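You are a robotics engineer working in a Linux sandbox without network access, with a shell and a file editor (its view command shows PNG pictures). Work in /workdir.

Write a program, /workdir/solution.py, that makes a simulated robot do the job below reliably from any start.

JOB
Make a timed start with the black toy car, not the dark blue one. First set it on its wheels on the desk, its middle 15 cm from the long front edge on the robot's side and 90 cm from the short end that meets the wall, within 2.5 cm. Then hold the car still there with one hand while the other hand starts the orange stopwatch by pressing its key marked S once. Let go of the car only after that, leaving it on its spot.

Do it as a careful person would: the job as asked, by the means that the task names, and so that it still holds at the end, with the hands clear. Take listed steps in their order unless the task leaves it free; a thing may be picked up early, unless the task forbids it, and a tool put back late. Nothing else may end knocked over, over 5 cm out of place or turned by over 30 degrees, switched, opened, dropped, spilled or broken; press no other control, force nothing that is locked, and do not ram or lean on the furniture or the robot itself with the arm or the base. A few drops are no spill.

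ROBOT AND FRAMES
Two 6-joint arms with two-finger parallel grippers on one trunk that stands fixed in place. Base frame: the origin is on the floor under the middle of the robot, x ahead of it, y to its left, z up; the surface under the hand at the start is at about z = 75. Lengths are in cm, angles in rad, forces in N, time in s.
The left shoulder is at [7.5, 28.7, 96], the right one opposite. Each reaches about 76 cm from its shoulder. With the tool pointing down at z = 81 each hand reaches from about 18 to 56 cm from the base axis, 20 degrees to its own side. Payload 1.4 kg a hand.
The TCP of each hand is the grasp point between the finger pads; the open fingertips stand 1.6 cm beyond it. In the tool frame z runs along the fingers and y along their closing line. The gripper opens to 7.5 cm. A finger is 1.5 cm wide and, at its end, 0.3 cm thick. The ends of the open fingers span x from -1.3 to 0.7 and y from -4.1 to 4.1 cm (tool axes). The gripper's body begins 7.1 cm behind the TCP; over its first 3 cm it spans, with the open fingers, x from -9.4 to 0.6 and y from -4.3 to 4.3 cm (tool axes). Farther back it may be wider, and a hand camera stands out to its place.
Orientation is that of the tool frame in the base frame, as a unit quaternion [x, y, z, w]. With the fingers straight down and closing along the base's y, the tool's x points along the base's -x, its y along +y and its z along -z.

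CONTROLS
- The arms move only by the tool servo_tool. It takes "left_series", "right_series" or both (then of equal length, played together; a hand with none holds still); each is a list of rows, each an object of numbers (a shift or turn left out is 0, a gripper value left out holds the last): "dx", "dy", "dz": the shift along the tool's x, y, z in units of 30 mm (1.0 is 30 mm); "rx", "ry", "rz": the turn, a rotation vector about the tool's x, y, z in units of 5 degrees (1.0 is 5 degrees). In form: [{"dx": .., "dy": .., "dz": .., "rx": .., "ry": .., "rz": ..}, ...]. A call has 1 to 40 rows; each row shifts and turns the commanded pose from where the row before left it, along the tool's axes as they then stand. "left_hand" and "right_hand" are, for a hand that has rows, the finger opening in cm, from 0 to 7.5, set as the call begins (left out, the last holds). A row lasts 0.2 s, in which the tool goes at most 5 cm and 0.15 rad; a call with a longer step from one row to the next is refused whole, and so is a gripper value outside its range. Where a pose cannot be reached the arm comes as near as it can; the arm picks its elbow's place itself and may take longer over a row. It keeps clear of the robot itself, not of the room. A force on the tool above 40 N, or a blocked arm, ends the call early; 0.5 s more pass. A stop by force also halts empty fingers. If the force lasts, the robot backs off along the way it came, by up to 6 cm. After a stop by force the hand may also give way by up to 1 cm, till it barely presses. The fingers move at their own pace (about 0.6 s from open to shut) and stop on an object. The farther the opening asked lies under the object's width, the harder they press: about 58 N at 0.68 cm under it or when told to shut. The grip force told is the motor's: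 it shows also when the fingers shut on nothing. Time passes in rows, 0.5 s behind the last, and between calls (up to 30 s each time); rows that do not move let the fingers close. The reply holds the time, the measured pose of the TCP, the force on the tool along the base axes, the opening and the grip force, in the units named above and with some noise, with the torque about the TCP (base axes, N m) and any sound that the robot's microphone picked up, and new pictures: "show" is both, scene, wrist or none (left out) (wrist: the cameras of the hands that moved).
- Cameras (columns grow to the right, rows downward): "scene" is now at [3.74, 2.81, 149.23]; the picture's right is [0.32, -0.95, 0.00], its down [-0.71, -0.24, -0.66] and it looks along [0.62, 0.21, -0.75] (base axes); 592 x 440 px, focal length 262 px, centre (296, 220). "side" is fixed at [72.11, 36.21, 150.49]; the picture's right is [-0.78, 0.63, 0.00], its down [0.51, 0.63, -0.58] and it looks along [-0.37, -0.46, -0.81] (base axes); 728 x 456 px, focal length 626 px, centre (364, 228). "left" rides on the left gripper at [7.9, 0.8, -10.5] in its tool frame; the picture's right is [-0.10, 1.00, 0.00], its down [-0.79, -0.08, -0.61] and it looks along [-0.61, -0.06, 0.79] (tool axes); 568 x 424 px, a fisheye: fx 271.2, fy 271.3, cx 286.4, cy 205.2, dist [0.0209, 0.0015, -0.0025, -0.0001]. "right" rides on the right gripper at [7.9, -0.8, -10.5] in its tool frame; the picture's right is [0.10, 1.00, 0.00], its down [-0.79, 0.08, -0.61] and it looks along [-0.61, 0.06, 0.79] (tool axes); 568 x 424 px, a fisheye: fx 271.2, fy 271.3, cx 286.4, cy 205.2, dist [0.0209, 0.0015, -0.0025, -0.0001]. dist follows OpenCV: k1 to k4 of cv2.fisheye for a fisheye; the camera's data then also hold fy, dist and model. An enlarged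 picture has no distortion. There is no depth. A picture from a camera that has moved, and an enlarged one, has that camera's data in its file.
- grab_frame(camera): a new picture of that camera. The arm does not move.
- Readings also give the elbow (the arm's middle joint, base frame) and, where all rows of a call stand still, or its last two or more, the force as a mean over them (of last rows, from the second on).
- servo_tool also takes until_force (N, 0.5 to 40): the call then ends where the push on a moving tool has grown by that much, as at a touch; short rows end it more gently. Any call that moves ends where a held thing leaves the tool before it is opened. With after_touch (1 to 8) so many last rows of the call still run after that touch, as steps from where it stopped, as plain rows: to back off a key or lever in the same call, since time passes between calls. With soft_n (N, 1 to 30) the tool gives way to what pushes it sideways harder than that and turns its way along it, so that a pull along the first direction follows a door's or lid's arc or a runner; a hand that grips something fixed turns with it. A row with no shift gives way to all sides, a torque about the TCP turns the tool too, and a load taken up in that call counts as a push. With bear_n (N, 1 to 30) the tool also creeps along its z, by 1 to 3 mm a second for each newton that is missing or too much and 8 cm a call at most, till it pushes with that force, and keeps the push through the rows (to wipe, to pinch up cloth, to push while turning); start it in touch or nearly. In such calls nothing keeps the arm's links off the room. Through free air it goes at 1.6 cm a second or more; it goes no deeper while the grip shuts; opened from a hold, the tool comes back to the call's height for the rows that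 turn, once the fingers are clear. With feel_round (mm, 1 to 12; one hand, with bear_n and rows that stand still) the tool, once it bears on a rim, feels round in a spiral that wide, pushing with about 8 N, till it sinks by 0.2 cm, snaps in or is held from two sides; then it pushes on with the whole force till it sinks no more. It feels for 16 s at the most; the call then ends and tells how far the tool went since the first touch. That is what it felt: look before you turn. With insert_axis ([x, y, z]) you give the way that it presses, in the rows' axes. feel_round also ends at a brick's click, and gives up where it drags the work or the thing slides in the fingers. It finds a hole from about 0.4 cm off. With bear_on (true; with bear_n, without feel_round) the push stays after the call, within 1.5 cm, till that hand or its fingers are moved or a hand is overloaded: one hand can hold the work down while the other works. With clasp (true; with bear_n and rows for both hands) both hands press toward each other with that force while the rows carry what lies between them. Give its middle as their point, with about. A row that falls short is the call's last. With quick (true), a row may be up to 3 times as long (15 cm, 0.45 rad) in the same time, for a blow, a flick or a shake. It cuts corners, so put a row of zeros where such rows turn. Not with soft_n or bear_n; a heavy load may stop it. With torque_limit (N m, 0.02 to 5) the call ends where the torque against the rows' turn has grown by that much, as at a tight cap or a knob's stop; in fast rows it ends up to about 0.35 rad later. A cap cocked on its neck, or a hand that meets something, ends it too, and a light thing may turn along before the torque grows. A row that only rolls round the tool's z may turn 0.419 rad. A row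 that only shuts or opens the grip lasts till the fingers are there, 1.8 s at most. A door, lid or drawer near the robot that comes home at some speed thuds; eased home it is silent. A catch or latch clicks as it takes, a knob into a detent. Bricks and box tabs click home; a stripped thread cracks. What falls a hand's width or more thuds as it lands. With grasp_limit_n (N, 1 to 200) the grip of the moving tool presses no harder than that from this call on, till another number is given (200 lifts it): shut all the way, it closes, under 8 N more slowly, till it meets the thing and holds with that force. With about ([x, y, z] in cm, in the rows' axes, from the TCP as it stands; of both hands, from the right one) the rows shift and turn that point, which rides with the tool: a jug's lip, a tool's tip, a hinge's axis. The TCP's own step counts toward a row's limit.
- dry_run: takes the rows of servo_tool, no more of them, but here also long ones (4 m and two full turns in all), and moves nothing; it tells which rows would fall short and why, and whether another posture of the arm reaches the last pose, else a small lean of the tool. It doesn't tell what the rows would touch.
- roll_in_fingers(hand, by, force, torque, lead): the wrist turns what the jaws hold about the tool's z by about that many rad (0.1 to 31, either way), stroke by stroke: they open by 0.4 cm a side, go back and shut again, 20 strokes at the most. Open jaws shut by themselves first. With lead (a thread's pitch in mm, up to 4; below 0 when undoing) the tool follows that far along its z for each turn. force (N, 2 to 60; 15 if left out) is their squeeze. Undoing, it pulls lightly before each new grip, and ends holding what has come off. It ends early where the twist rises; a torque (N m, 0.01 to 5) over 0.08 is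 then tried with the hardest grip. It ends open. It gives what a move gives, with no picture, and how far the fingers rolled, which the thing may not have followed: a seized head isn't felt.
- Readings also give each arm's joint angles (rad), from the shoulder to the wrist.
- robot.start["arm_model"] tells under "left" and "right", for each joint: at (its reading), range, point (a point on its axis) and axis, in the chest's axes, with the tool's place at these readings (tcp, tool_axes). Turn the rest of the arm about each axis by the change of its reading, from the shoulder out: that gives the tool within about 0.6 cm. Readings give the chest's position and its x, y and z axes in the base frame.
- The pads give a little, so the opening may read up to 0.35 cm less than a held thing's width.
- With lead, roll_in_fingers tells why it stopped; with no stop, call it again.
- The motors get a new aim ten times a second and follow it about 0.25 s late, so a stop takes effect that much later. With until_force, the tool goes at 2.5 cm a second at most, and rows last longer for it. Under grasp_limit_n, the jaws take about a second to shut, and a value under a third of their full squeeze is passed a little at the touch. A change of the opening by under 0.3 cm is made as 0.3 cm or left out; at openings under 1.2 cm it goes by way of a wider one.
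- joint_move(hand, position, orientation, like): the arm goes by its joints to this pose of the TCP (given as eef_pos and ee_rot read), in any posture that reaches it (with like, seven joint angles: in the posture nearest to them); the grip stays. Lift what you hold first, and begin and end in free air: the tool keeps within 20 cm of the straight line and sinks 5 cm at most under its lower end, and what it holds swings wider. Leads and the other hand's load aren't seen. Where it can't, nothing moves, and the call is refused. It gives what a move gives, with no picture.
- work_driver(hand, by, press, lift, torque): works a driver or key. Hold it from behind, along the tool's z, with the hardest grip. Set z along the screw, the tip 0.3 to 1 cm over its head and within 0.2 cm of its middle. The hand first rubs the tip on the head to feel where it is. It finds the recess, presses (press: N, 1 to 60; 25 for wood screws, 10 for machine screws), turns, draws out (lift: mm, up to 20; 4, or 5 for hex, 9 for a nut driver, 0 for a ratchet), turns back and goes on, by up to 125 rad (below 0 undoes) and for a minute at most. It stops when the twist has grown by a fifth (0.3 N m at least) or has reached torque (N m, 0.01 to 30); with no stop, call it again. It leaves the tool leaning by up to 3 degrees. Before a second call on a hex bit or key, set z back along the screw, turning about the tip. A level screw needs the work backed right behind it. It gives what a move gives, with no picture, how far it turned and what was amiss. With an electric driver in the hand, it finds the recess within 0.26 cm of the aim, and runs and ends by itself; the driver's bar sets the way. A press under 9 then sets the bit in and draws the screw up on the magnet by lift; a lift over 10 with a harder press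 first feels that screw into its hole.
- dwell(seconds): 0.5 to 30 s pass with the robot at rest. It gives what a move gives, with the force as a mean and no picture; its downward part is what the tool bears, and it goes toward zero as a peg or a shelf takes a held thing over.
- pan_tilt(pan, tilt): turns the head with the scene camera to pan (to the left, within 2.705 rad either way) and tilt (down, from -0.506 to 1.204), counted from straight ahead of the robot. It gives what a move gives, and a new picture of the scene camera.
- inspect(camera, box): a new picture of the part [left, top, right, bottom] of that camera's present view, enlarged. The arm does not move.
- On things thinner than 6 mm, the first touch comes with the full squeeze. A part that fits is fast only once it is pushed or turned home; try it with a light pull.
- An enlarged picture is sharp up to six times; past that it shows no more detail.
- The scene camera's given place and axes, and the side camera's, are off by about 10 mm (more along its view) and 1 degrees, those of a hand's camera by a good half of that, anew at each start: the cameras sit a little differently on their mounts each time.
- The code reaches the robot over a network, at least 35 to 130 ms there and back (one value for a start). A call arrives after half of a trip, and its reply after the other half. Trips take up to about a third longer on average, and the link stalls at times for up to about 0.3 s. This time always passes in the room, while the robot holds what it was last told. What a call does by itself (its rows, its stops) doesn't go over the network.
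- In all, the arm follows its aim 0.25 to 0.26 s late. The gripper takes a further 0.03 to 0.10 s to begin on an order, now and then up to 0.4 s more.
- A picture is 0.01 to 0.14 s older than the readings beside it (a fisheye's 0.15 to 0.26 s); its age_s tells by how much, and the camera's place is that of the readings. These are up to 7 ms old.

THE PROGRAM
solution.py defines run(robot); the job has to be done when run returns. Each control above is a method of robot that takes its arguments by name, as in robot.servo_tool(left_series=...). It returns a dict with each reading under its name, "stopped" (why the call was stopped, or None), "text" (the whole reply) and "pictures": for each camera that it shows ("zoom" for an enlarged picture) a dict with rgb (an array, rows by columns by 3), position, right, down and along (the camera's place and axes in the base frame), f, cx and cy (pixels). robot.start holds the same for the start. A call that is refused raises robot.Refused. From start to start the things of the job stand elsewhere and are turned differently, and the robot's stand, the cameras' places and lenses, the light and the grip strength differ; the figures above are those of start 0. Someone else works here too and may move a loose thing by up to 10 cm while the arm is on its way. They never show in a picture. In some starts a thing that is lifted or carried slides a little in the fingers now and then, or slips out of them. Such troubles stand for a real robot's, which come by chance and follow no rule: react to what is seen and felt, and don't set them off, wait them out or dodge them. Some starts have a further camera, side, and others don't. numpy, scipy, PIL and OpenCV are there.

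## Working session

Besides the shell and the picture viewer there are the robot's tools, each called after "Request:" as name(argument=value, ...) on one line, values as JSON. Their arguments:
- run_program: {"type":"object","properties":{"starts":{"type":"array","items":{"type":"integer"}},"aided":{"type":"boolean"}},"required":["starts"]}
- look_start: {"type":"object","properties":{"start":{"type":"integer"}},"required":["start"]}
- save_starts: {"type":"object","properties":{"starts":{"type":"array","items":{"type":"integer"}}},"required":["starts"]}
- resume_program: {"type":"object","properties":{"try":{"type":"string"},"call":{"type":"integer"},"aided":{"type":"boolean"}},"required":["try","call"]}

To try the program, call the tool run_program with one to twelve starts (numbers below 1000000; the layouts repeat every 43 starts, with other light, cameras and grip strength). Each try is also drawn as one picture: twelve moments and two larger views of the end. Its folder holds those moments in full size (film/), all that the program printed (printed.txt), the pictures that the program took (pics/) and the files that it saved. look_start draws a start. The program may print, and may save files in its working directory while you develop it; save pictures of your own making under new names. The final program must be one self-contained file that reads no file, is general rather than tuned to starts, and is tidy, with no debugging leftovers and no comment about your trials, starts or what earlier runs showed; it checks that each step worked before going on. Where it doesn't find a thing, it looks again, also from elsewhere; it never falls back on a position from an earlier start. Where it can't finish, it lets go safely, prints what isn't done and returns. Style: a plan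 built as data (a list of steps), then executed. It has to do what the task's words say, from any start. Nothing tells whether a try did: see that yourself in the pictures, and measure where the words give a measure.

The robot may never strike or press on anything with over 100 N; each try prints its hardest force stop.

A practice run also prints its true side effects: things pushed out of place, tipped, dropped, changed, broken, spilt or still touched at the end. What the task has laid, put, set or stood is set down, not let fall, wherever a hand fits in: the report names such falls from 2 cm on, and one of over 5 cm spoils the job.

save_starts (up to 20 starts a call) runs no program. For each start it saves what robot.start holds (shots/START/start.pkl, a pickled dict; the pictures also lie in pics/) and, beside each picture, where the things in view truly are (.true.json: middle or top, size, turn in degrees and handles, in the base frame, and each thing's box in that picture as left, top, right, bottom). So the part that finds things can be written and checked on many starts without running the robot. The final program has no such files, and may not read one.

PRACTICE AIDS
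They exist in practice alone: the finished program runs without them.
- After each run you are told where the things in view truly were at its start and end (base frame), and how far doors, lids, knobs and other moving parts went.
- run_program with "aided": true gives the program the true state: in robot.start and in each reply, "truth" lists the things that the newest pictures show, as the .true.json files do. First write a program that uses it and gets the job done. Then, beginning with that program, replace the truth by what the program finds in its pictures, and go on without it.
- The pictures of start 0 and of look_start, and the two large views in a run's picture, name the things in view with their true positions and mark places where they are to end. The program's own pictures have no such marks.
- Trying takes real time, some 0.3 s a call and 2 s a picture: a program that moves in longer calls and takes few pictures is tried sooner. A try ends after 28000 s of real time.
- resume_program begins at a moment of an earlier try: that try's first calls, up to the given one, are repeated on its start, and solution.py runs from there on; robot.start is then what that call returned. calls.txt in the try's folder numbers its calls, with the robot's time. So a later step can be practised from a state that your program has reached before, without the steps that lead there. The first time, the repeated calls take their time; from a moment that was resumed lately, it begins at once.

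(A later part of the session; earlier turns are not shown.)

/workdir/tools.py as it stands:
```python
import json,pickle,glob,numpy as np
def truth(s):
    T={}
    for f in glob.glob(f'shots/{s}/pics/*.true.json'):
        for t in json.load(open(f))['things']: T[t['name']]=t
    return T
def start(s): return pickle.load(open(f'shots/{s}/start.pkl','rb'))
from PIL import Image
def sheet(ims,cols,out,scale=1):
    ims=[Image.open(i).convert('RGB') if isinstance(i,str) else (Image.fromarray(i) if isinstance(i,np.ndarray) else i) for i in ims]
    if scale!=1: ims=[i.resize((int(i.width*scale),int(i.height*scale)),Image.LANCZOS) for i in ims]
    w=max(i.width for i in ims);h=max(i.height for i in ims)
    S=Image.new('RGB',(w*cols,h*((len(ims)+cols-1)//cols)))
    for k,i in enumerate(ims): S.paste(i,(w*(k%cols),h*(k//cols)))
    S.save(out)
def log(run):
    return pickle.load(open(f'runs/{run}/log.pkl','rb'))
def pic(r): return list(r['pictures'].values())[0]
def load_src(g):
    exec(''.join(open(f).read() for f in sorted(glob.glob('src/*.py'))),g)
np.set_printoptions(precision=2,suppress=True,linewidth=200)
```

Request:
run_program(starts=[68,69,70,71,72,73,74,88,90,106], aided=true)

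```text
start 68: the program ran to its end; ended at 200 s after 107 calls; force stops 0; side effects: none; picture: runs/016_start68/film.png
truly, at the start (base frame, cm): black toy car middle [68.1, -6.9, 76.2], turned -62.0 degrees; oak desk middle [62.9, -8.5, 37.5], turned 0.0 degrees; stopwatch start-stop key middle [41.2, 13.2, 76.8], slid to -0.0 (shut 0.0, open 0.2); stopwatch reset key middle [38.8, 13.2, 76.8], slid to -0.0 (shut 0.0, open 0.2); stopwatch middle [40.0, 15.0, 75.8], turned 0.0 degrees; microphone mute key middle [56.8, 15.5, 92.5], slid to -0.0 (shut 0.0, open 0.2); microphone head middle [56.8, 15.5, 87.0], turned to -0.0 degrees (shut 0.0, open 35.0); desk microphone middle [56.8, 15.5, 80.0], turned 0.0 degrees; blue toy car middle [58.1, 1.3, 76.2], turned -101.0 degrees; kit leaflet middle [58.6, 31.0, 75.1], its own corners [[53.0, 23.9, 75.0], [63.5, 23.3, 75.1], [64.2, 38.1, 75.0], [53.7, 38.7, 75.0]], 100% lying open; top right desk drawer middle [47.3, 15.5, 61.4], slid to 0.0 (shut 0.0, open 40.0); portable drive middle [56.2, -8.7, 76.1], turned 79.0 degrees; white bottle cap middle [67.5, 10.0, 76.0], turned 0.0 degrees; microphone cord middle [71.8, 19.5, 78.1]; soft measuring tape middle [35.5, -44.2, 75.7], its own corners [[32.2, -43.9, 75.1], [35.4, -73.0, 75.0], [36.9, -73.2, 75.0], [32.2, -43.9, 76.7]], 57% lying open; paper scrap middle [73.7, 15.0, 75.1], its own corners [[70.2, 14.1, 75.1], [75.8, 12.1, 75.1], [77.2, 15.8, 75.1], [71.6, 17.9, 75.0]], 100% lying open
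truly, at the end (base frame, cm): black toy car middle [40.7, -6.8, 76.2], turned -41.0 degrees; oak desk middle [62.9, -8.5, 37.5], turned 0.0 degrees; stopwatch start-stop key middle [41.2, 13.2, 76.8], slid to -0.0 (shut 0.0, open 0.2); soft measuring tape middle [35.5, -44.2, 75.7], its own corners [[32.2, -43.9, 75.1], [35.4, -73.0, 75.0], [36.9, -73.2, 75.0], [32.2, -43.9, 76.7]], 57% lying open; pen middle [32.5, -64.0, 75.5], turned 82.0 degrees; thread middle [47.6, -54.8, 74.8]; stopwatch middle [40.0, 15.0, 75.8], turned 0.0 degrees; stopwatch reset key middle [38.8, 13.2, 76.8], slid to -0.0 (shut 0.0, open 0.2)
truly, parts that move: stopwatch start-stop key slides from 0 (shut) to 2 (open) mm: -0 at the start, -0 to 1.5 on the way, -0 at the end; stopwatch reset key slides from 0 (shut) to 2 (open) mm: -0 at the start, -0 to -0 on the way, -0 at the end; microphone mute key slides from 0 (shut) to 2 (open) mm: -0 at the start, -0 to -0 on the way, -0 at the end; microphone head turns from 0 (shut) to 35 (open) degrees: -0 at the start, -0 to -0 on the way, -0 at the end; top right desk drawer slides from 0 (shut) to 400 (open) mm: 0 at the start, 0 to 0 on the way, 0 at the end; blue car rear right wheel turns from 0 (shut) to 360 (open) degrees: 2.1 at the start, 2.1 to 2.1 on the way, 2.1 at the end; monitor power key slides from 0 (shut) to 2 (open) mm: -0 at the start, -0 to -0 on the way, -0 at the end; black car front right wheel turns from 0 (shut) to 360 (open) degrees: 0 at the start, 0 to 1184 on the way, 1063.4 at the end
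The car stands on its spot and the stopwatch runs.

start 69: the program ran to its end; ended at 178 s after 92 calls; force stops 0; side effects: none; picture: runs/016_start69/film.png
truly, at the start (base frame, cm): black toy car middle [61.7, -26.3, 76.2], turned -62.0 degrees; oak desk middle [62.9, -13.5, 37.5], turned 0.0 degrees; stopwatch start-stop key middle [41.2, 8.2, 76.8], slid to -0.0 (shut 0.0, open 0.2); stopwatch reset key middle [38.8, 8.2, 76.8], slid to -0.0 (shut 0.0, open 0.2); stopwatch middle [40.0, 10.0, 75.8], turned 0.0 degrees; soft measuring tape middle [35.5, -49.2, 75.7], its own corners [[32.2, -48.9, 75.1], [35.4, -78.0, 75.0], [36.9, -78.2, 75.0], [32.2, -48.9, 76.7]], 57% lying open; microphone mute key middle [56.8, 10.5, 92.5], slid to -0.0 (shut 0.0, open 0.2); microphone head middle [56.8, 10.5, 87.0], turned to -0.0 degrees (shut 0.0, open 35.0); pen middle [32.5, -69.0, 75.5], turned 82.0 degrees; desk microphone middle [56.8, 10.5, 80.0], turned 0.0 degrees; blue toy car middle [58.1, -3.7, 76.2], turned -101.0 degrees; portable drive middle [56.2, -13.7, 76.1], turned 79.0 degrees; top right desk drawer middle [47.3, 10.5, 61.4], slid to 0.0 (shut 0.0, open 40.0); thread middle [47.6, -59.8, 74.8]; kit leaflet middle [58.6, 26.0, 75.1], its own corners [[53.0, 18.9, 75.0], [63.5, 18.3, 75.1], [64.2, 33.1, 75.0], [53.7, 33.7, 75.0]], 100% lying open; white bottle cap middle [67.5, 5.0, 76.0], turned 0.0 degrees
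truly, at the end (base frame, cm): black toy car middle [40.7, -11.8, 76.2], turned -40.0 degrees; oak desk middle [62.9, -13.5, 37.5], turned 0.0 degrees; stopwatch start-stop key middle [41.2, 8.2, 76.8], slid to -0.0 (shut 0.0, open 0.2); soft measuring tape middle [35.5, -49.2, 75.7], its own corners [[32.2, -48.9, 75.1], [35.4, -78.0, 75.0], [36.9, -78.2, 75.0], [32.2, -48.9, 76.7]], 57% lying open; pen middle [32.5, -69.0, 75.5], turned 82.0 degrees; thread middle [47.6, -59.8, 74.8]
truly, parts that move: stopwatch start-stop key slides from 0 (shut) to 2 (open) mm: -0 at the start, -0 to 1.5 on the way, -0 at the end; stopwatch reset key slides from 0 (shut) to 2 (open) mm: -0 at the start, -0 to -0 on the way, -0 at the end; microphone mute key slides from 0 (shut) to 2 (open) mm: -0 at the start, -0 to -0 on the way, -0 at the end; microphone head turns from 0 (shut) to 35 (open) degrees: -0 at the start, -0 to -0 on the way, -0 at the end; top right desk drawer slides from 0 (shut) to 400 (open) mm: 0 at the start, 0 to 0 on the way, 0 at the end; blue car front right wheel turns from 0 (shut) to 360 (open) degrees: 2.1 at the start, 2.1 to 2.1 on the way, 2.1 at the end; black car rear left wheel turns from 0 (shut) to 360 (open) degrees: 0 at the start, 0 to 151.5 on the way, 151.5 at the end; black car front left wheel turns from 0 (shut) to 360 (open) degrees: 0 at the start, -3.3 to 130.4 on the way, 130.4 at the end
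The car stands on its spot and the stopwatch runs.

start 70: the program ran to its end; ended at 197 s after 105 calls; force stops 0; side effects: none; picture: runs/016_start70/film.png
truly, at the start (base frame, cm): black toy car middle [72.0, -8.8, 76.2], turned -62.0 degrees; oak desk middle [62.9, -8.5, 37.5], turned 0.0 degrees; stopwatch start-stop key middle [41.2, 13.2, 76.8], slid to -0.0 (shut 0.0, open 0.2); stopwatch reset key middle [38.8, 13.2, 76.8], slid to -0.0 (shut 0.0, open 0.2); soft measuring tape middle [35.5, -44.2, 75.7], its own corners [[32.2, -43.9, 75.1], [35.4, -73.0, 75.0], [36.9, -73.2, 75.0], [32.2, -43.9, 76.7]], 57% lying open; stopwatch middle [40.0, 15.0, 75.8], turned 0.0 degrees; pen middle [32.5, -64.0, 75.5], turned 82.0 degrees; microphone mute key middle [56.8, 15.5, 92.5], slid to -0.0 (shut 0.0, open 0.2); microphone head middle [56.8, 15.5, 87.0], turned to -0.0 degrees (shut 0.0, open 35.0); thread middle [47.6, -54.8, 74.8]; desk microphone middle [56.8, 15.5, 80.0], turned 0.0 degrees; kit leaflet middle [58.6, 31.0, 75.1], its own corners [[53.0, 23.9, 75.0], [63.5, 23.3, 75.1], [64.2, 38.1, 75.0], [53.7, 38.7, 75.0]], 100% lying open; blue toy car middle [58.1, 1.3, 76.2], turned -101.0 degrees; clay tub lid middle [64.3, -45.0, 81.4], turned 0.0 degrees; top right desk drawer middle [47.3, 15.5, 61.4], slid to 0.0 (shut 0.0, open 40.0); clay tub middle [64.3, -45.0, 78.3], turned 0.0 degrees
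truly, at the end (base frame, cm): black toy car middle [40.6, -6.6, 76.2], turned -180.0 degrees; oak desk middle [62.9, -8.5, 37.5], turned 0.0 degrees; stopwatch start-stop key middle [41.2, 13.2, 76.8], slid to -0.0 (shut 0.0, open 0.2); soft measuring tape middle [35.5, -44.2, 75.7], its own corners [[32.2, -43.9, 75.1], [35.4, -73.0, 75.0], [36.9, -73.2, 75.0], [32.2, -43.9, 76.7]], 57% lying open; pen middle [32.5, -64.0, 75.5], turned 82.0 degrees; thread middle [47.6, -54.8, 74.8]; stopwatch middle [40.0, 15.0, 75.8], turned 0.0 degrees; stopwatch reset key middle [38.8, 13.2, 76.8], slid to -0.0 (shut 0.0, open 0.2)
truly, parts that move: stopwatch start-stop key slides from 0 (shut) to 2 (open) mm: -0 at the start, -0 to 1.5 on the way, -0 at the end; stopwatch reset key slides from 0 (shut) to 2 (open) mm: -0 at the start, -0 to -0 on the way, -0 at the end; microphone mute key slides from 0 (shut) to 2 (open) mm: -0 at the start, -0 to -0 on the way, -0 at the end; microphone head turns from 0 (shut) to 35 (open) degrees: -0 at the start, -0 to -0 on the way, -0 at the end; top right desk drawer slides from 0 (shut) to 400 (open) mm: 0 at the start, 0 to 0 on the way, 0 at the end; blue car rear right wheel turns from 0 (shut) to 360 (open) degrees: 2.1 at the start, 2.1 to 2.1 on the way, 2.1 at the end; black car front right wheel turns from 0 (shut) to 360 (open) degrees: 0 at the start, 0 to 867.7 on the way, 615.5 at the end; black car rear right wheel turns from 0 (shut) to 360 (open) degrees: 0 at the start, 0 to 825.2 on the way, 513.5 at the end
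The car stands on its spot and the stopwatch runs.

start 71: the program ran to its end; ended at 239 s after 129 calls; force stops 0; side effects: none; picture: runs/016_start71/film.png
truly, at the start (base frame, cm): black toy car middle [72.6, -18.3, 76.2], turned -62.0 degrees; oak desk middle [67.9, -18.5, 37.5], turned 0.0 degrees; stopwatch start-stop key middle [46.2, 3.2, 76.8], slid to -0.0 (shut 0.0, open 0.2); stopwatch reset key middle [43.8, 3.2, 76.8], slid to -0.0 (shut 0.0, open 0.2); stopwatch middle [45.0, 5.0, 75.8], turned 0.0 degrees; microphone mute key middle [61.8, 5.5, 92.5], slid to -0.0 (shut 0.0, open 0.2); microphone head middle [61.8, 5.5, 87.0], turned to -0.0 degrees (shut 0.0, open 35.0); portable drive middle [61.2, -18.7, 76.1], turned 79.0 degrees; soft measuring tape middle [40.5, -54.2, 75.7], its own corners [[37.2, -53.9, 75.1], [40.4, -83.0, 75.0], [41.9, -83.2, 75.0], [37.2, -53.9, 76.7]], 57% lying open; desk microphone middle [61.8, 5.5, 80.0], turned 0.0 degrees; blue toy car middle [63.1, -8.7, 76.2], turned -101.0 degrees; blue car rear left wheel middle [64.5, -6.7, 75.6], turned to 2.1 degrees (shut 0.0, open 360.0)
truly, at the end (base frame, cm): black toy car middle [44.7, -16.7, 76.2], turned -10.0 degrees; oak desk middle [67.9, -18.5, 37.5], turned 0.0 degrees; stopwatch start-stop key middle [46.2, 3.2, 76.8], slid to -0.0 (shut 0.0, open 0.2); soft measuring tape middle [40.5, -54.2, 75.7], its own corners [[37.2, -53.9, 75.1], [40.4, -83.0, 75.0], [41.9, -83.2, 75.0], [37.2, -53.9, 76.7]], 57% lying open; pen middle [37.5, -74.0, 75.5], turned 82.0 degrees; black car rear right wheel middle [42.3, -17.3, 75.6], turned to 526.7 degrees (shut 0.0, open 360.0); black car rear left wheel middle [42.6, -15.3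, 75.6], turned to 522.6 degrees (shut 0.0, open 360.0)
truly, parts that move: stopwatch start-stop key slides from 0 (shut) to 2 (open) mm: -0 at the start, -0 to 1.5 on the way, -0 at the end; stopwatch reset key slides from 0 (shut) to 2 (open) mm: -0 at the start, -0 to -0 on the way, -0 at the end; microphone mute key slides from 0 (shut) to 2 (open) mm: -0 at the start, -0 to -0 on the way, -0 at the end; microphone head turns from 0 (shut) to 35 (open) degrees: -0 at the start, -0 to -0 on the way, -0 at the end; blue car rear left wheel turns from 0 (shut) to 360 (open) degrees: 2.1 at the start, 2.1 to 2.1 on the way, 2.1 at the end; top right desk drawer slides from 0 (shut) to 400 (open) mm: 0 at the start, 0 to 0 on the way, 0 at the end; monitor power key slides from 0 (shut) to 2 (open) mm: -0 at the start, -0 to -0 on the way, -0 at the end; black car front right wheel turns from 0 (shut) to 360 (open) degrees: 0 at the start, 0 to 1091.1 on the way, 339.4 at the end
The car stands on its spot and the stopwatch runs.

start 72: the program ran to its end; ended at 196 s after 98 calls; force stops 0; side effects: none; picture: runs/016_start72/film.png
truly, at the start (base frame, cm): black toy car middle [67.3, -20.6, 76.2], turned -62.0 degrees; oak desk middle [62.9, -8.5, 37.5], turned 0.0 degrees; stopwatch start-stop key middle [41.2, 13.2, 76.8], slid to -0.0 (shut 0.0, open 0.2); stopwatch reset key middle [38.8, 13.2, 76.8], slid to -0.0 (shut 0.0, open 0.2); stopwatch middle [40.0, 15.0, 75.8], turned 0.0 degrees; microphone mute key middle [56.8, 15.5, 92.5], slid to -0.0 (shut 0.0, open 0.2); microphone head middle [56.8, 15.5, 87.0], turned to -0.0 degrees (shut 0.0, open 35.0); desk microphone middle [56.8, 15.5, 80.0], turned 0.0 degrees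; portable drive middle [56.2, -8.7, 76.1], turned 79.0 degrees; blue toy car middle [58.1, 1.3, 76.2], turned -101.0 degrees; soft measuring tape middle [35.5, -44.2, 75.7], its own corners [[32.2, -43.9, 75.1], [35.4, -73.0, 75.0], [36.9, -73.2, 75.0], [32.2, -43.9, 76.7]], 57% lying open; kit leaflet middle [58.6, 31.0, 75.1], its own corners [[53.0, 23.9, 75.0], [63.5, 23.3, 75.1], [64.2, 38.1, 75.0], [53.7, 38.7, 75.0]], 100% lying open; top right desk drawer middle [47.3, 15.5, 61.4], slid to 0.0 (shut 0.0, open 40.0); white bottle cap middle [67.5, 10.0, 76.0], turned 0.0 degrees
truly, at the end (base frame, cm): black toy car middle [41.7, -7.3, 76.2], turned -31.0 degrees; oak desk middle [62.9, -8.5, 37.5], turned 0.0 degrees; stopwatch start-stop key middle [41.2, 13.2, 76.8], slid to -0.0 (shut 0.0, open 0.2); soft measuring tape middle [35.5, -44.2, 75.7], its own corners [[32.2, -43.9, 75.1], [35.4, -73.0, 75.0], [36.9, -73.2, 75.0], [32.2, -43.9, 76.7]], 57% lying open; pen middle [32.5, -64.0, 75.5], turned 82.0 degrees; thread middle [47.6, -54.8, 74.8]; stopwatch middle [40.0, 15.0, 75.8], turned 0.0 degrees; stopwatch reset key middle [38.8, 13.2, 76.8], slid to -0.0 (shut 0.0, open 0.2)
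truly, parts that move: stopwatch start-stop key slides from 0 (shut) to 2 (open) mm: -0 at the start, -0 to 1.5 on the way, -0 at the end; stopwatch reset key slides from 0 (shut) to 2 (open) mm: -0 at the start, -0 to -0 on the way, -0 at the end; microphone mute key slides from 0 (shut) to 2 (open) mm: -0 at the start, -0 to -0 on the way, -0 at the end; microphone head turns from 0 (shut) to 35 (open) degrees: -0 at the start, -0 to -0 on the way, -0 at the end; top right desk drawer slides from 0 (shut) to 400 (open) mm: 0 at the start, 0 to 0 on the way, 0 at the end; top left desk drawer slides from 0 (shut) to 400 (open) mm: 0 at the start, 0 to 0 on the way, 0 at the end; black car front right wheel turns from 0 (shut) to 360 (open) degrees: 0 at the start, -15.3 to 0 on the way, -0.5 at the end; monitor power key slides from 0 (shut) to 2 (open) mm: -0 at the start, -0 to -0 on the way, -0 at the end
The car stands on its spot and the stopwatch runs.

start 73: the program ran to its end; ended at 218 s after 113 calls; force stops 0; side effects: none; picture: runs/016_start73/film.png
truly, at the start (base frame, cm): black toy car middle [74.3, -7.9, 76.2], turned -62.0 degrees; oak desk middle [62.9, -8.5, 37.5], turned 0.0 degrees; stopwatch start-stop key middle [41.2, 13.2, 76.8], slid to -0.0 (shut 0.0, open 0.2); stopwatch reset key middle [38.8, 13.2, 76.8], slid to -0.0 (shut 0.0, open 0.2); stopwatch middle [40.0, 15.0, 75.8], turned 0.0 degrees; microphone mute key middle [56.8, 15.5, 92.5], slid to -0.0 (shut 0.0, open 0.2); microphone head middle [56.8, 15.5, 87.0], turned to -0.0 degrees (shut 0.0, open 35.0); portable drive middle [56.2, -8.7, 76.1], turned 79.0 degrees; desk microphone middle [56.8, 15.5, 80.0], turned 0.0 degrees; soft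 measuring tape middle [35.5, -44.2, 75.7], its own corners [[32.2, -43.9, 75.1], [35.4, -73.0, 75.0], [36.9, -73.2, 75.0], [32.2, -43.9, 76.7]], 57% lying open; blue toy car middle [58.1, 1.3, 76.2], turned -101.0 degrees; kit leaflet middle [58.6, 31.0, 75.1], its own corners [[53.0, 23.9, 75.0], [63.5, 23.3, 75.1], [64.2, 38.1, 75.0], [53.7, 38.7, 75.0]], 100% lying open; top right desk drawer middle [47.3, 15.5, 61.4], slid to 0.0 (shut 0.0, open 40.0); white bottle cap middle [67.5, 10.0, 76.0], turned 0.0 degrees
truly, at the end (base frame, cm): black toy car middle [40.4, -6.7, 76.2], turned -31.0 degrees; oak desk middle [62.9, -8.5, 37.5], turned 0.0 degrees; stopwatch start-stop key middle [41.2, 13.2, 76.8], slid to -0.0 (shut 0.0, open 0.2); soft measuring tape middle [35.5, -44.2, 75.7], its own corners [[32.2, -43.9, 75.1], [35.4, -73.0, 75.0], [36.9, -73.2, 75.0], [32.2, -43.9, 76.7]], 57% lying open; pen middle [32.5, -64.0, 75.5], turned 82.0 degrees; thread middle [47.6, -54.8, 74.8]; stopwatch middle [40.0, 15.0, 75.8], turned 0.0 degrees; stopwatch reset key middle [38.8, 13.2, 76.8], slid to -0.0 (shut 0.0, open 0.2)
truly, parts that move: stopwatch start-stop key slides from 0 (shut) to 2 (open) mm: -0 at the start, -0 to 1.5 on the way, -0 at the end; stopwatch reset key slides from 0 (shut) to 2 (open) mm: -0 at the start, -0 to -0 on the way, -0 at the end; microphone mute key slides from 0 (shut) to 2 (open) mm: -0 at the start, -0 to -0 on the way, -0 at the end; microphone head turns from 0 (shut) to 35 (open) degrees: -0 at the start, -0 to -0 on the way, -0 at the end; top right desk drawer slides from 0 (shut) to 400 (open) mm: 0 at the start, 0 to 0 on the way, 0 at the end; blue car rear right wheel turns from 0 (shut) to 360 (open) degrees: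 2.1 at the start, 2.1 to 2.1 on the way, 2.1 at the end; black car front right wheel turns from 0 (shut) to 360 (open) degrees: 0 at the start, -154 to 1179.3 on the way, 1179.3 at the end; monitor power key slides from 0 (shut) to 2 (open) mm: -0 at the start, -0 to -0 on the way, -0 at the end
The car stands on its spot and the stopwatch runs.

start 74: the program ran to its end; ended at 230 s after 118 calls; force stops 0; side effects: none; picture: runs/016_start74/film.png
truly, at the start (base frame, cm): black toy car middle [65.7, -13.6, 76.2], turned -62.0 degrees; oak desk middle [62.9, -8.5, 37.5], turned 0.0 degrees; stopwatch start-stop key middle [41.2, 13.2, 76.8], slid to -0.0 (shut 0.0, open 0.2); stopwatch reset key middle [38.8, 13.2, 76.8], slid to -0.0 (shut 0.0, open 0.2); stopwatch middle [40.0, 15.0, 75.8], turned 0.0 degrees; microphone mute key middle [56.8, 15.5, 92.5], slid to -0.0 (shut 0.0, open 0.2); microphone head middle [56.8, 15.5, 87.0], turned to -0.0 degrees (shut 0.0, open 35.0); desk microphone middle [56.8, 15.5, 80.0], turned 0.0 degrees; portable drive middle [56.2, -8.7, 76.1], turned 79.0 degrees; blue toy car middle [58.1, 1.3, 76.2], turned -101.0 degrees; top right desk drawer middle [47.3, 15.5, 61.4], slid to 0.0 (shut 0.0, open 40.0); kit leaflet middle [58.6, 31.0, 75.1], its own corners [[53.0, 23.9, 75.0], [63.5, 23.3, 75.1], [64.2, 38.1, 75.0], [53.7, 38.7, 75.0]], 100% lying open; soft measuring tape middle [35.5, -44.2, 75.7], its own corners [[32.2, -43.9, 75.1], [35.4, -73.0, 75.0], [36.9, -73.2, 75.0], [32.2, -43.9, 76.7]], 57% lying open; white bottle cap middle [67.5, 10.0, 76.0], turned 0.0 degrees
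truly, at the end (base frame, cm): black toy car middle [39.6, -6.9, 76.2], turned -31.0 degrees; oak desk middle [62.9, -8.5, 37.5], turned 0.0 degrees; stopwatch start-stop key middle [41.2, 13.2, 76.8], slid to -0.0 (shut 0.0, open 0.2); soft measuring tape middle [35.5, -44.2, 75.7], its own corners [[32.2, -43.9, 75.1], [35.4, -73.0, 75.0], [36.9, -73.2, 75.0], [32.2, -43.9, 76.7]], 57% lying open; pen middle [32.5, -64.0, 75.5], turned 82.0 degrees; thread middle [47.6, -54.8, 74.8]; stopwatch middle [40.0, 15.0, 75.8], turned 0.0 degrees; stopwatch reset key middle [38.8, 13.2, 76.8], slid to -0.0 (shut 0.0, open 0.2)
truly, parts that move: stopwatch start-stop key slides from 0 (shut) to 2 (open) mm: -0 at the start, -0 to 1.5 on the way, -0 at the end; stopwatch reset key slides from 0 (shut) to 2 (open) mm: -0 at the start, -0 to -0 on the way, -0 at the end; microphone mute key slides from 0 (shut) to 2 (open) mm: -0 at the start, -0 to -0 on the way, -0 at the end; microphone head turns from 0 (shut) to 35 (open) degrees: -0 at the start, -0 to -0 on the way, -0 at the end; top right desk drawer slides from 0 (shut) to 400 (open) mm: 0 at the start, 0 to 0 on the way, 0 at the end; phone home key slides from 0 (shut) to 2 (open) mm: -0 at the start, -0 to -0 on the way, -0 at the end; black car front right wheel turns from 0 (shut) to 360 (open) degrees: 0 at the start, 0 to 513.7 on the way, 46.3 at the end; monitor power key slides from 0 (shut) to 2 (open) mm: -0 at the start, -0 to -0 on the way, -0 at the end
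The car stands on its spot and the stopwatch runs.

start 88: the program ran to its end; ended at 292 s after 154 calls; force stops 0; side effects: none; picture: runs/016_start88/film.png
truly, at the start (base frame, cm): black toy car middle [70.4, -5.9, 76.2], turned -62.0 degrees; oak desk middle [62.9, -13.5, 37.5], turned 0.0 degrees; stopwatch start-stop key middle [41.2, 8.2, 76.8], slid to -0.0 (shut 0.0, open 0.2); stopwatch reset key middle [38.8, 8.2, 76.8], slid to -0.0 (shut 0.0, open 0.2); stopwatch middle [40.0, 10.0, 75.8], turned 0.0 degrees; microphone mute key middle [56.8, 10.5, 92.5], slid to -0.0 (shut 0.0, open 0.2); portable drive middle [56.2, -13.7, 76.1], turned 79.0 degrees; microphone head middle [56.8, 10.5, 87.0], turned to -0.0 degrees (shut 0.0, open 35.0); blue toy car middle [58.1, -3.7, 76.2], turned -101.0 degrees; desk microphone middle [56.8, 10.5, 80.0], turned 0.0 degrees; soft measuring tape middle [35.5, -49.2, 75.7], its own corners [[32.2, -48.9, 75.1], [35.4, -78.0, 75.0], [36.9, -78.2, 75.0], [32.2, -48.9, 76.7]], 57% lying open; kit leaflet middle [58.6, 26.0, 75.1], its own corners [[53.0, 18.9, 75.0], [63.5, 18.3, 75.1], [64.2, 33.1, 75.0], [53.7, 33.7, 75.0]], 100% lying open; top right desk drawer middle [47.3, 10.5, 61.4], slid to 0.0 (shut 0.0, open 40.0); white bottle cap middle [67.5, 5.0, 76.0], turned 0.0 degrees; clear wrapper middle [74.9, -23.4, 75.0], its own corners [[73.2, -28.3, 75.0], [79.0, -26.7, 75.0], [76.7, -18.5, 75.0], [70.9, -20.2, 75.0]], 100% lying open
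truly, at the end (base frame, cm): black toy car middle [40.7, -11.3, 76.2], turned -40.0 degrees; oak desk middle [62.9, -13.5, 37.5], turned 0.0 degrees; stopwatch start-stop key middle [41.2, 8.2, 76.8], slid to -0.0 (shut 0.0, open 0.2); soft measuring tape middle [35.5, -49.2, 75.7], its own corners [[32.2, -48.9, 75.1], [35.4, -78.0, 75.0], [36.9, -78.2, 75.0], [32.2, -48.9, 76.7]], 57% lying open; pen middle [32.5, -69.0, 75.5], turned 82.0 degrees; thread middle [47.6, -59.8, 74.8]
truly, parts that move: stopwatch start-stop key slides from 0 (shut) to 2 (open) mm: -0 at the start, -0 to 1.5 on the way, -0 at the end; stopwatch reset key slides from 0 (shut) to 2 (open) mm: -0 at the start, -0 to -0 on the way, -0 at the end; microphone mute key slides from 0 (shut) to 2 (open) mm: -0 at the start, -0 to -0 on the way, -0 at the end; microphone head turns from 0 (shut) to 35 (open) degrees: -0 at the start, -0 to -0 on the way, -0 at the end; top right desk drawer slides from 0 (shut) to 400 (open) mm: 0 at the start, 0 to 0 on the way, 0 at the end; blue car rear right wheel turns from 0 (shut) to 360 (open) degrees: 2.1 at the start, 2.1 to 2.1 on the way, 2.1 at the end; monitor screen turns from 0 (shut) to 15 (open) degrees: -0 at the start, -0 to -0 on the way, -0 at the end; black car front right wheel turns from 0 (shut) to 360 (open) degrees: 0 at the start, 0 to 1990 on the way, 1990 at the end
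Could not carry the car to its spot: the right arm stopped in row 5 (right hand): the held thing left the tool; the commanded pose is now the measured one.
The car stands on its spot and the stopwatch runs.

start 90: the program ran to its end; ended at 279 s after 150 calls; force stops 0; side effects: none; picture: runs/016_start90/film.png
truly, at the start (base frame, cm): black toy car middle [65.7, -7.7, 76.2], turned -62.0 degrees; oak desk middle [62.9, -13.5, 37.5], turned 0.0 degrees; stopwatch start-stop key middle [41.2, 8.2, 76.8], slid to -0.0 (shut 0.0, open 0.2); stopwatch reset key middle [38.8, 8.2, 76.8], slid to -0.0 (shut 0.0, open 0.2); stopwatch middle [40.0, 10.0, 75.8], turned 0.0 degrees; portable drive middle [56.2, -13.7, 76.1], turned 79.0 degrees; microphone mute key middle [56.8, 10.5, 92.5], slid to -0.0 (shut 0.0, open 0.2); microphone head middle [56.8, 10.5, 87.0], turned to -0.0 degrees (shut 0.0, open 35.0); blue car front left wheel middle [58.6, -6.2, 75.6], turned to 2.1 degrees (shut 0.0, open 360.0); soft measuring tape middle [35.5, -49.2, 75.7], its own corners [[32.2, -48.9, 75.1], [35.4, -78.0, 75.0], [36.9, -78.2, 75.0], [32.2, -48.9, 76.7]], 57% lying open; blue toy car middle [58.1, -3.7, 76.2], turned -101.0 degrees; blue car rear left wheel middle [59.5, -1.7, 75.6], turned to 2.1 degrees (shut 0.0, open 360.0); desk microphone middle [56.8, 10.5, 80.0], turned 0.0 degrees; black car front left wheel middle [67.7, -9.3, 75.6], turned to 0.0 degrees (shut 0.0, open 360.0); kit leaflet middle [58.6, 26.0, 75.1], its own corners [[53.0, 18.9, 75.0], [63.5, 18.3, 75.1], [64.2, 33.1, 75.0], [53.7, 33.7, 75.0]], 100% lying open; clay tub lid middle [64.3, -50.0, 81.4], turned 0.0 degrees
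truly, at the end (base frame, cm): black toy car middle [39.9, -12.1, 76.2], turned -69.0 degrees; oak desk middle [62.9, -13.5, 37.5], turned 0.0 degrees; stopwatch start-stop key middle [41.2, 8.2, 76.8], slid to -0.0 (shut 0.0, open 0.2); soft measuring tape middle [35.5, -49.2, 75.7], its own corners [[32.2, -48.9, 75.1], [35.4, -78.0, 75.0], [36.9, -78.2, 75.0], [32.2, -48.9, 76.7]], 57% lying open; pen middle [32.5, -69.0, 75.5], turned 82.0 degrees; thread middle [47.6, -59.8, 74.8]; black car front right wheel middle [39.8, -14.7, 75.6], turned to 1201.5 degrees (shut 0.0, open 360.0); black car front left wheel middle [41.7, -13.9, 75.6], turned to 1282.1 degrees (shut 0.0, open 360.0)
truly, parts that move: stopwatch start-stop key slides from 0 (shut) to 2 (open) mm: -0 at the start, -0 to 1.5 on the way, -0 at the end; stopwatch reset key slides from 0 (shut) to 2 (open) mm: -0 at the start, -0 to -0 on the way, -0 at the end; microphone mute key slides from 0 (shut) to 2 (open) mm: -0 at the start, -0 to -0 on the way, -0 at the end; microphone head turns from 0 (shut) to 35 (open) degrees: -0 at the start, -0 to -0 on the way, -0 at the end; blue car front left wheel turns from 0 (shut) to 360 (open) degrees: 2.1 at the start, 2.1 to 2.1 on the way, 2.1 at the end; blue car rear left wheel turns from 0 (shut) to 360 (open) degrees: 2.1 at the start, 2.1 to 2.1 on the way, 2.1 at the end; black car front left wheel turns from 0 (shut) to 360 (open) degrees: 0 at the start, 0 to 1645 on the way, 1282.1 at the end; top right desk drawer slides from 0 (shut) to 400 (open) mm: 0 at the start, 0 to 0 on the way, 0 at the end
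Could not carry the car to its spot: the right arm stopped in row 8 (right hand): the held thing left the tool; the commanded pose is now the measured one.
The car stands on its spot and the stopwatch runs.

start 106: the program ran to its end; ended at 261 s after 138 calls; force stops 0; side effects: none; picture: runs/016_start106/film.png
truly, at the start (base frame, cm): black toy car middle [76.3, -12.6, 76.2], turned -62.0 degrees; oak desk middle [67.9, -13.5, 37.5], turned 0.0 degrees; stopwatch start-stop key middle [46.2, 8.2, 76.8], slid to -0.0 (shut 0.0, open 0.2); stopwatch reset key middle [43.8, 8.2, 76.8], slid to -0.0 (shut 0.0, open 0.2); stopwatch middle [45.0, 10.0, 75.8], turned 0.0 degrees; microphone mute key middle [61.8, 10.5, 92.5], slid to -0.0 (shut 0.0, open 0.2); microphone head middle [61.8, 10.5, 87.0], turned to -0.0 degrees (shut 0.0, open 35.0); desk microphone middle [61.8, 10.5, 80.0], turned 0.0 degrees; portable drive middle [61.2, -13.7, 76.1], turned 79.0 degrees; soft measuring tape middle [40.5, -49.2, 75.7], its own corners [[37.2, -48.9, 75.1], [40.4, -78.0, 75.0], [41.9, -78.2, 75.0], [37.2, -48.9, 76.7]], 57% lying open; top right desk drawer middle [52.3, 10.5, 61.4], slid to 0.0 (shut 0.0, open 40.0); blue toy car middle [63.1, -3.7, 76.2], turned -101.0 degrees; kit leaflet middle [63.6, 26.0, 75.1], its own corners [[58.0, 18.9, 75.0], [68.5, 18.3, 75.1], [69.2, 33.1, 75.0], [58.7, 33.7, 75.0]], 100% lying open; white bottle cap middle [72.5, 5.0, 76.0], turned 0.0 degrees
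truly, at the end (base frame, cm): black toy car middle [45.6, -11.4, 76.2], turned -89.0 degrees; oak desk middle [67.9, -13.5, 37.5], turned 0.0 degrees; stopwatch start-stop key middle [46.2, 8.2, 76.8], slid to -0.0 (shut 0.0, open 0.2); soft measuring tape middle [40.5, -49.2, 75.7], its own corners [[37.2, -48.9, 75.1], [40.4, -78.0, 75.0], [41.9, -78.2, 75.0], [37.2, -48.9, 76.7]], 57% lying open; pen middle [37.5, -69.0, 75.5], turned 82.0 degrees; thread middle [52.6, -59.8, 74.8]
truly, parts that move: stopwatch start-stop key slides from 0 (shut) to 2 (open) mm: -0 at the start, -0 to 1.5 on the way, -0 at the end; stopwatch reset key slides from 0 (shut) to 2 (open) mm: -0 at the start, -0 to -0 on the way, -0 at the end; microphone mute key slides from 0 (shut) to 2 (open) mm: -0 at the start, -0 to -0 on the way, -0 at the end; microphone head turns from 0 (shut) to 35 (open) degrees: -0 at the start, -0 to -0 on the way, -0 at the end; top right desk drawer slides from 0 (shut) to 400 (open) mm: 0 at the start, 0 to 0 on the way, 0 at the end; blue car rear right wheel turns from 0 (shut) to 360 (open) degrees: 2.1 at the start, 2.1 to 6.5 on the way, 6.5 at the end; blue car front right wheel turns from 0 (shut) to 360 (open) degrees: 2.1 at the start, 2.1 to 6.8 on the way, 6.8 at the end; monitor power key slides from 0 (shut) to 2 (open) mm: -0 at the start, -0 to -0 on the way, -0 at the end
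Could not carry the car to its spot: the right arm stopped in row 7 (right hand): the held thing left the tool; the commanded pose is now the measured one.
The car stands on its spot and the stopwatch runs.
```

```bash
cd /workdir && python an.py 016; grep -H "FAILED\|PRESS" runs/016_*/out.txt | cut -c10-120 | grep -v "1.25 click 0.15"; grep -h text runs/016_*/out.txt | cut -c1-100| sort | uniq -c
```

```text
start106 moved 0.0 seats 1  err [0.55 0.6 ] drift [0.35 0.24] [-90. -10.   0.] tilt ['3'] {}
start68 moved 0.0 seats 1  err [0.65 0.2 ] drift [ 0.53 -0.01] [140.  -0.  -8.] tilt ['0'] {}
start69 moved 0.0 seats 2  err [0.65 0.2 ] drift [ 0.5  -0.18] [140.   0. -12.] tilt ['0'] {}
start70 moved 0.0 seats 1  err [0.55 0.4 ] drift [0.3  0.06] [ 1. 10. -6.] tilt ['0'] {}
start71 moved 0.0 seats 2  err [-0.35  0.3 ] drift [-0.29 -0.26] [-10.  10.   8.] tilt ['0'] {}
start72 moved 0.0 seats 1  err [ 1.65 -0.3 ] drift [0.58 0.16] [150.   0.  -6.] tilt ['1'] {}
start73 moved 0.0 seats 1  err [0.35 0.3 ] drift [0.49 0.05] [150.  -0.  -4.] tilt ['1'] {}
start74 moved 0.0 seats 2  err [-0.45  0.1 ] drift [-0.31 -0.55] [-30.  -0.  12.] tilt ['0'] {}
start88 moved 0.0 seats 2  err [0.65 0.7 ] drift [0.26 0.27] [140.   0. -12.] tilt ['0'] {}
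start90 moved 0.0 seats 2  err [-0.15 -0.1 ] drift [-0.18 -0.45] [-70. -10.  -0.] tilt ['0'] {}
start106/out.txt:FAILED the right arm stopped in row 7 (right hand): the held thing left the tool; the commande
start88/out.txt:FAILED the right arm stopped in row 5 (right hand): the held thing left the tool; the commanded
start90/out.txt:FAILED the right arm stopped in row 8 (right hand): the held thing left the tool; the commanded
     10    text None ['heard: click']
      1    text stopped in row 5 (right hand): the held thing left the tool; the commanded pose is now the m
      1    text stopped in row 7 (right hand): the held thing left the tool; the commanded pose is now the m
      1    text stopped in row 8 (right hand): the held thing left the tool; the commanded pose is now the m
```

```bash
cd /workdir && ls && wc -l src/*.py && cat build.sh o.sh s.sh && ./o.sh 016_start72 set_car_down | cut -c1-260 | head -70
```

```text
__pycache__
an.py
build.sh
carviews.pkl
dbg.txt
ed.py
exp_head.txt
fault.txt
head.txt
kin.py
loc.pkl
o.sh
pics
prep.pkl
reach.py
route.py
runs
s.sh
shots
show.py
solution.py
src
start0
surv.pkl
surv.py
t1.py
t2.py
t3.py
t4.py
t5.py
t6.py
tiles.pkl
tools.py
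v
  148 src/a_base.py
   94 src/b_desk.py
  143 src/c_map.py
  143 src/d_things.py
  106 src/e_clutter.py
  274 src/f_hand.py
  473 src/g_job.py
 1381 total
#!/bin/bash
cd /workdir
if [ "$1" = final ]; then cat src/*.py | grep -v '#DBG$' > solution.py; else cat src/*.py dbg.txt > solution.py; fi
python -m py_compile solution.py
#!/bin/bash
# o.sh RUN from [to]
sed -n "/== $2/,/== ${3:-NONE}/p" runs/$1/out.txt | sed 's/  */ /g; s/\[ /[/g; s/ \]/]/g' | cut -c1-200
#!/bin/bash
for d in runs/$1_*; do echo "## $d"; grep -E "FAILED|grasp miss|best grasp|PRESS|final|END|Trace" $d/out.txt | sed 's/  */ /g; s/\[ /[/g; s/ \]/]/g' | cut -c1-140; done
== set_car_down 130.3
 miss 1.2 [-0.15 -0.27 -0.19] [149.93 0.09 -5.51] [149.93 -0.3 -4.43]
 grip 2.9 19.0 [41.6, -7.3, 76.2] 1
 look r fit 7.3/0 pinch [41.58 -5.12 75.58] cmd [-0.17 -0.08 -0.55] [-0.1 0.5 0.] F [0.3, -0.8, 2.8]
 car#11 [41.55 -5.17] 330 q1.00 b0.05 err [-1. 0.4] z 76.2 -31.0 1
== aim_at_key 141.1
 look l fit 7.1/0 pinch [41.3 17.89 85.05] cmd [-0.23 0.02 -0.55] [0.3 0.8 -0.2] F [0.9, -0.5, 1.7]
 watch#12 [39.81 17.29 0.] q0.92 keyerr [-0.95 0.56] tip-key [0.29 2.69 7.69]
 miss 3.0 [-0.29 -2.69 -4.69] [-105. 25. -10.] [-102.35 25.24 -8.58]
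 look l fit 6.7/0 pinch [40.78 14.9 80.21] cmd [-0.05 0.14 -0.51] [0.2 0.4 -0.3] F [-2.0, -0.2, 1.0]
 watch#13 [39.81 17.28 -0.] q0.91 keyerr [-0.96 0.55] tip-key [-0.23 -0.28 2.86]
 miss 3.0 [0.23 0.28 0.14] [-105. 25. -10.] [-105.18 25.02 -10.48]
 miss 1.0 [0.23 0.28 -1.86] [-105. 25. -10.] [-105.18 25.02 -10.48]
 look l fit 6.3/0 pinch [40.97 15.16 78.33] cmd [-0.01 0.17 -0.48] [0.2 0.2 -0.1] F [-2.4, -0.3, 1.5]
 watch#14 [39.81 17.27 -0.01] q0.90 keyerr [-0.96 0.53] tip-key [-0.04 -0.01 0.97]
 miss 1.0 [0.04 0.01 0.03] [-105. 25. -10.] [-105.2 25.12 -10.15]
== check_car_held_on_spot 162.8
 grip 2.9 19.0 [41.6, -7.3, 76.2] 1
 look r fit 7.2/0 pinch [41.66 -5.08 75.58] cmd [-0.21 -0.1 -0.52] [-0.1 0.6 0.] F [-1.2, -1.6, 2.7]
 car#15 [41.63 -5.14] 331 q1.00 b0.05 err [-0.92 0.43] z 76.2 -31.0 1
== press_key 162.8
 look l fit 6.3/0 pinch [40.97 15.16 78.33] cmd [-0.01 0.17 -0.48] [0.2 0.2 -0.1] F [-2.4, -0.3, 1.5]
 watch#16 [39.81 17.27 -0.01] q0.89 keyerr [-0.96 0.53] tip-key [-0.04 -0.01 0.97]
 text None ['heard: click']
PRESS 1.25 click 0.15
== clear_hands 169.7
== check_car_on_spot 193.8
final [15.86 89.79] 0.9904904365539551
== check_stopwatch 193.8
digits 67.27406 0.9738045 20.339144
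END 196.0 98
```

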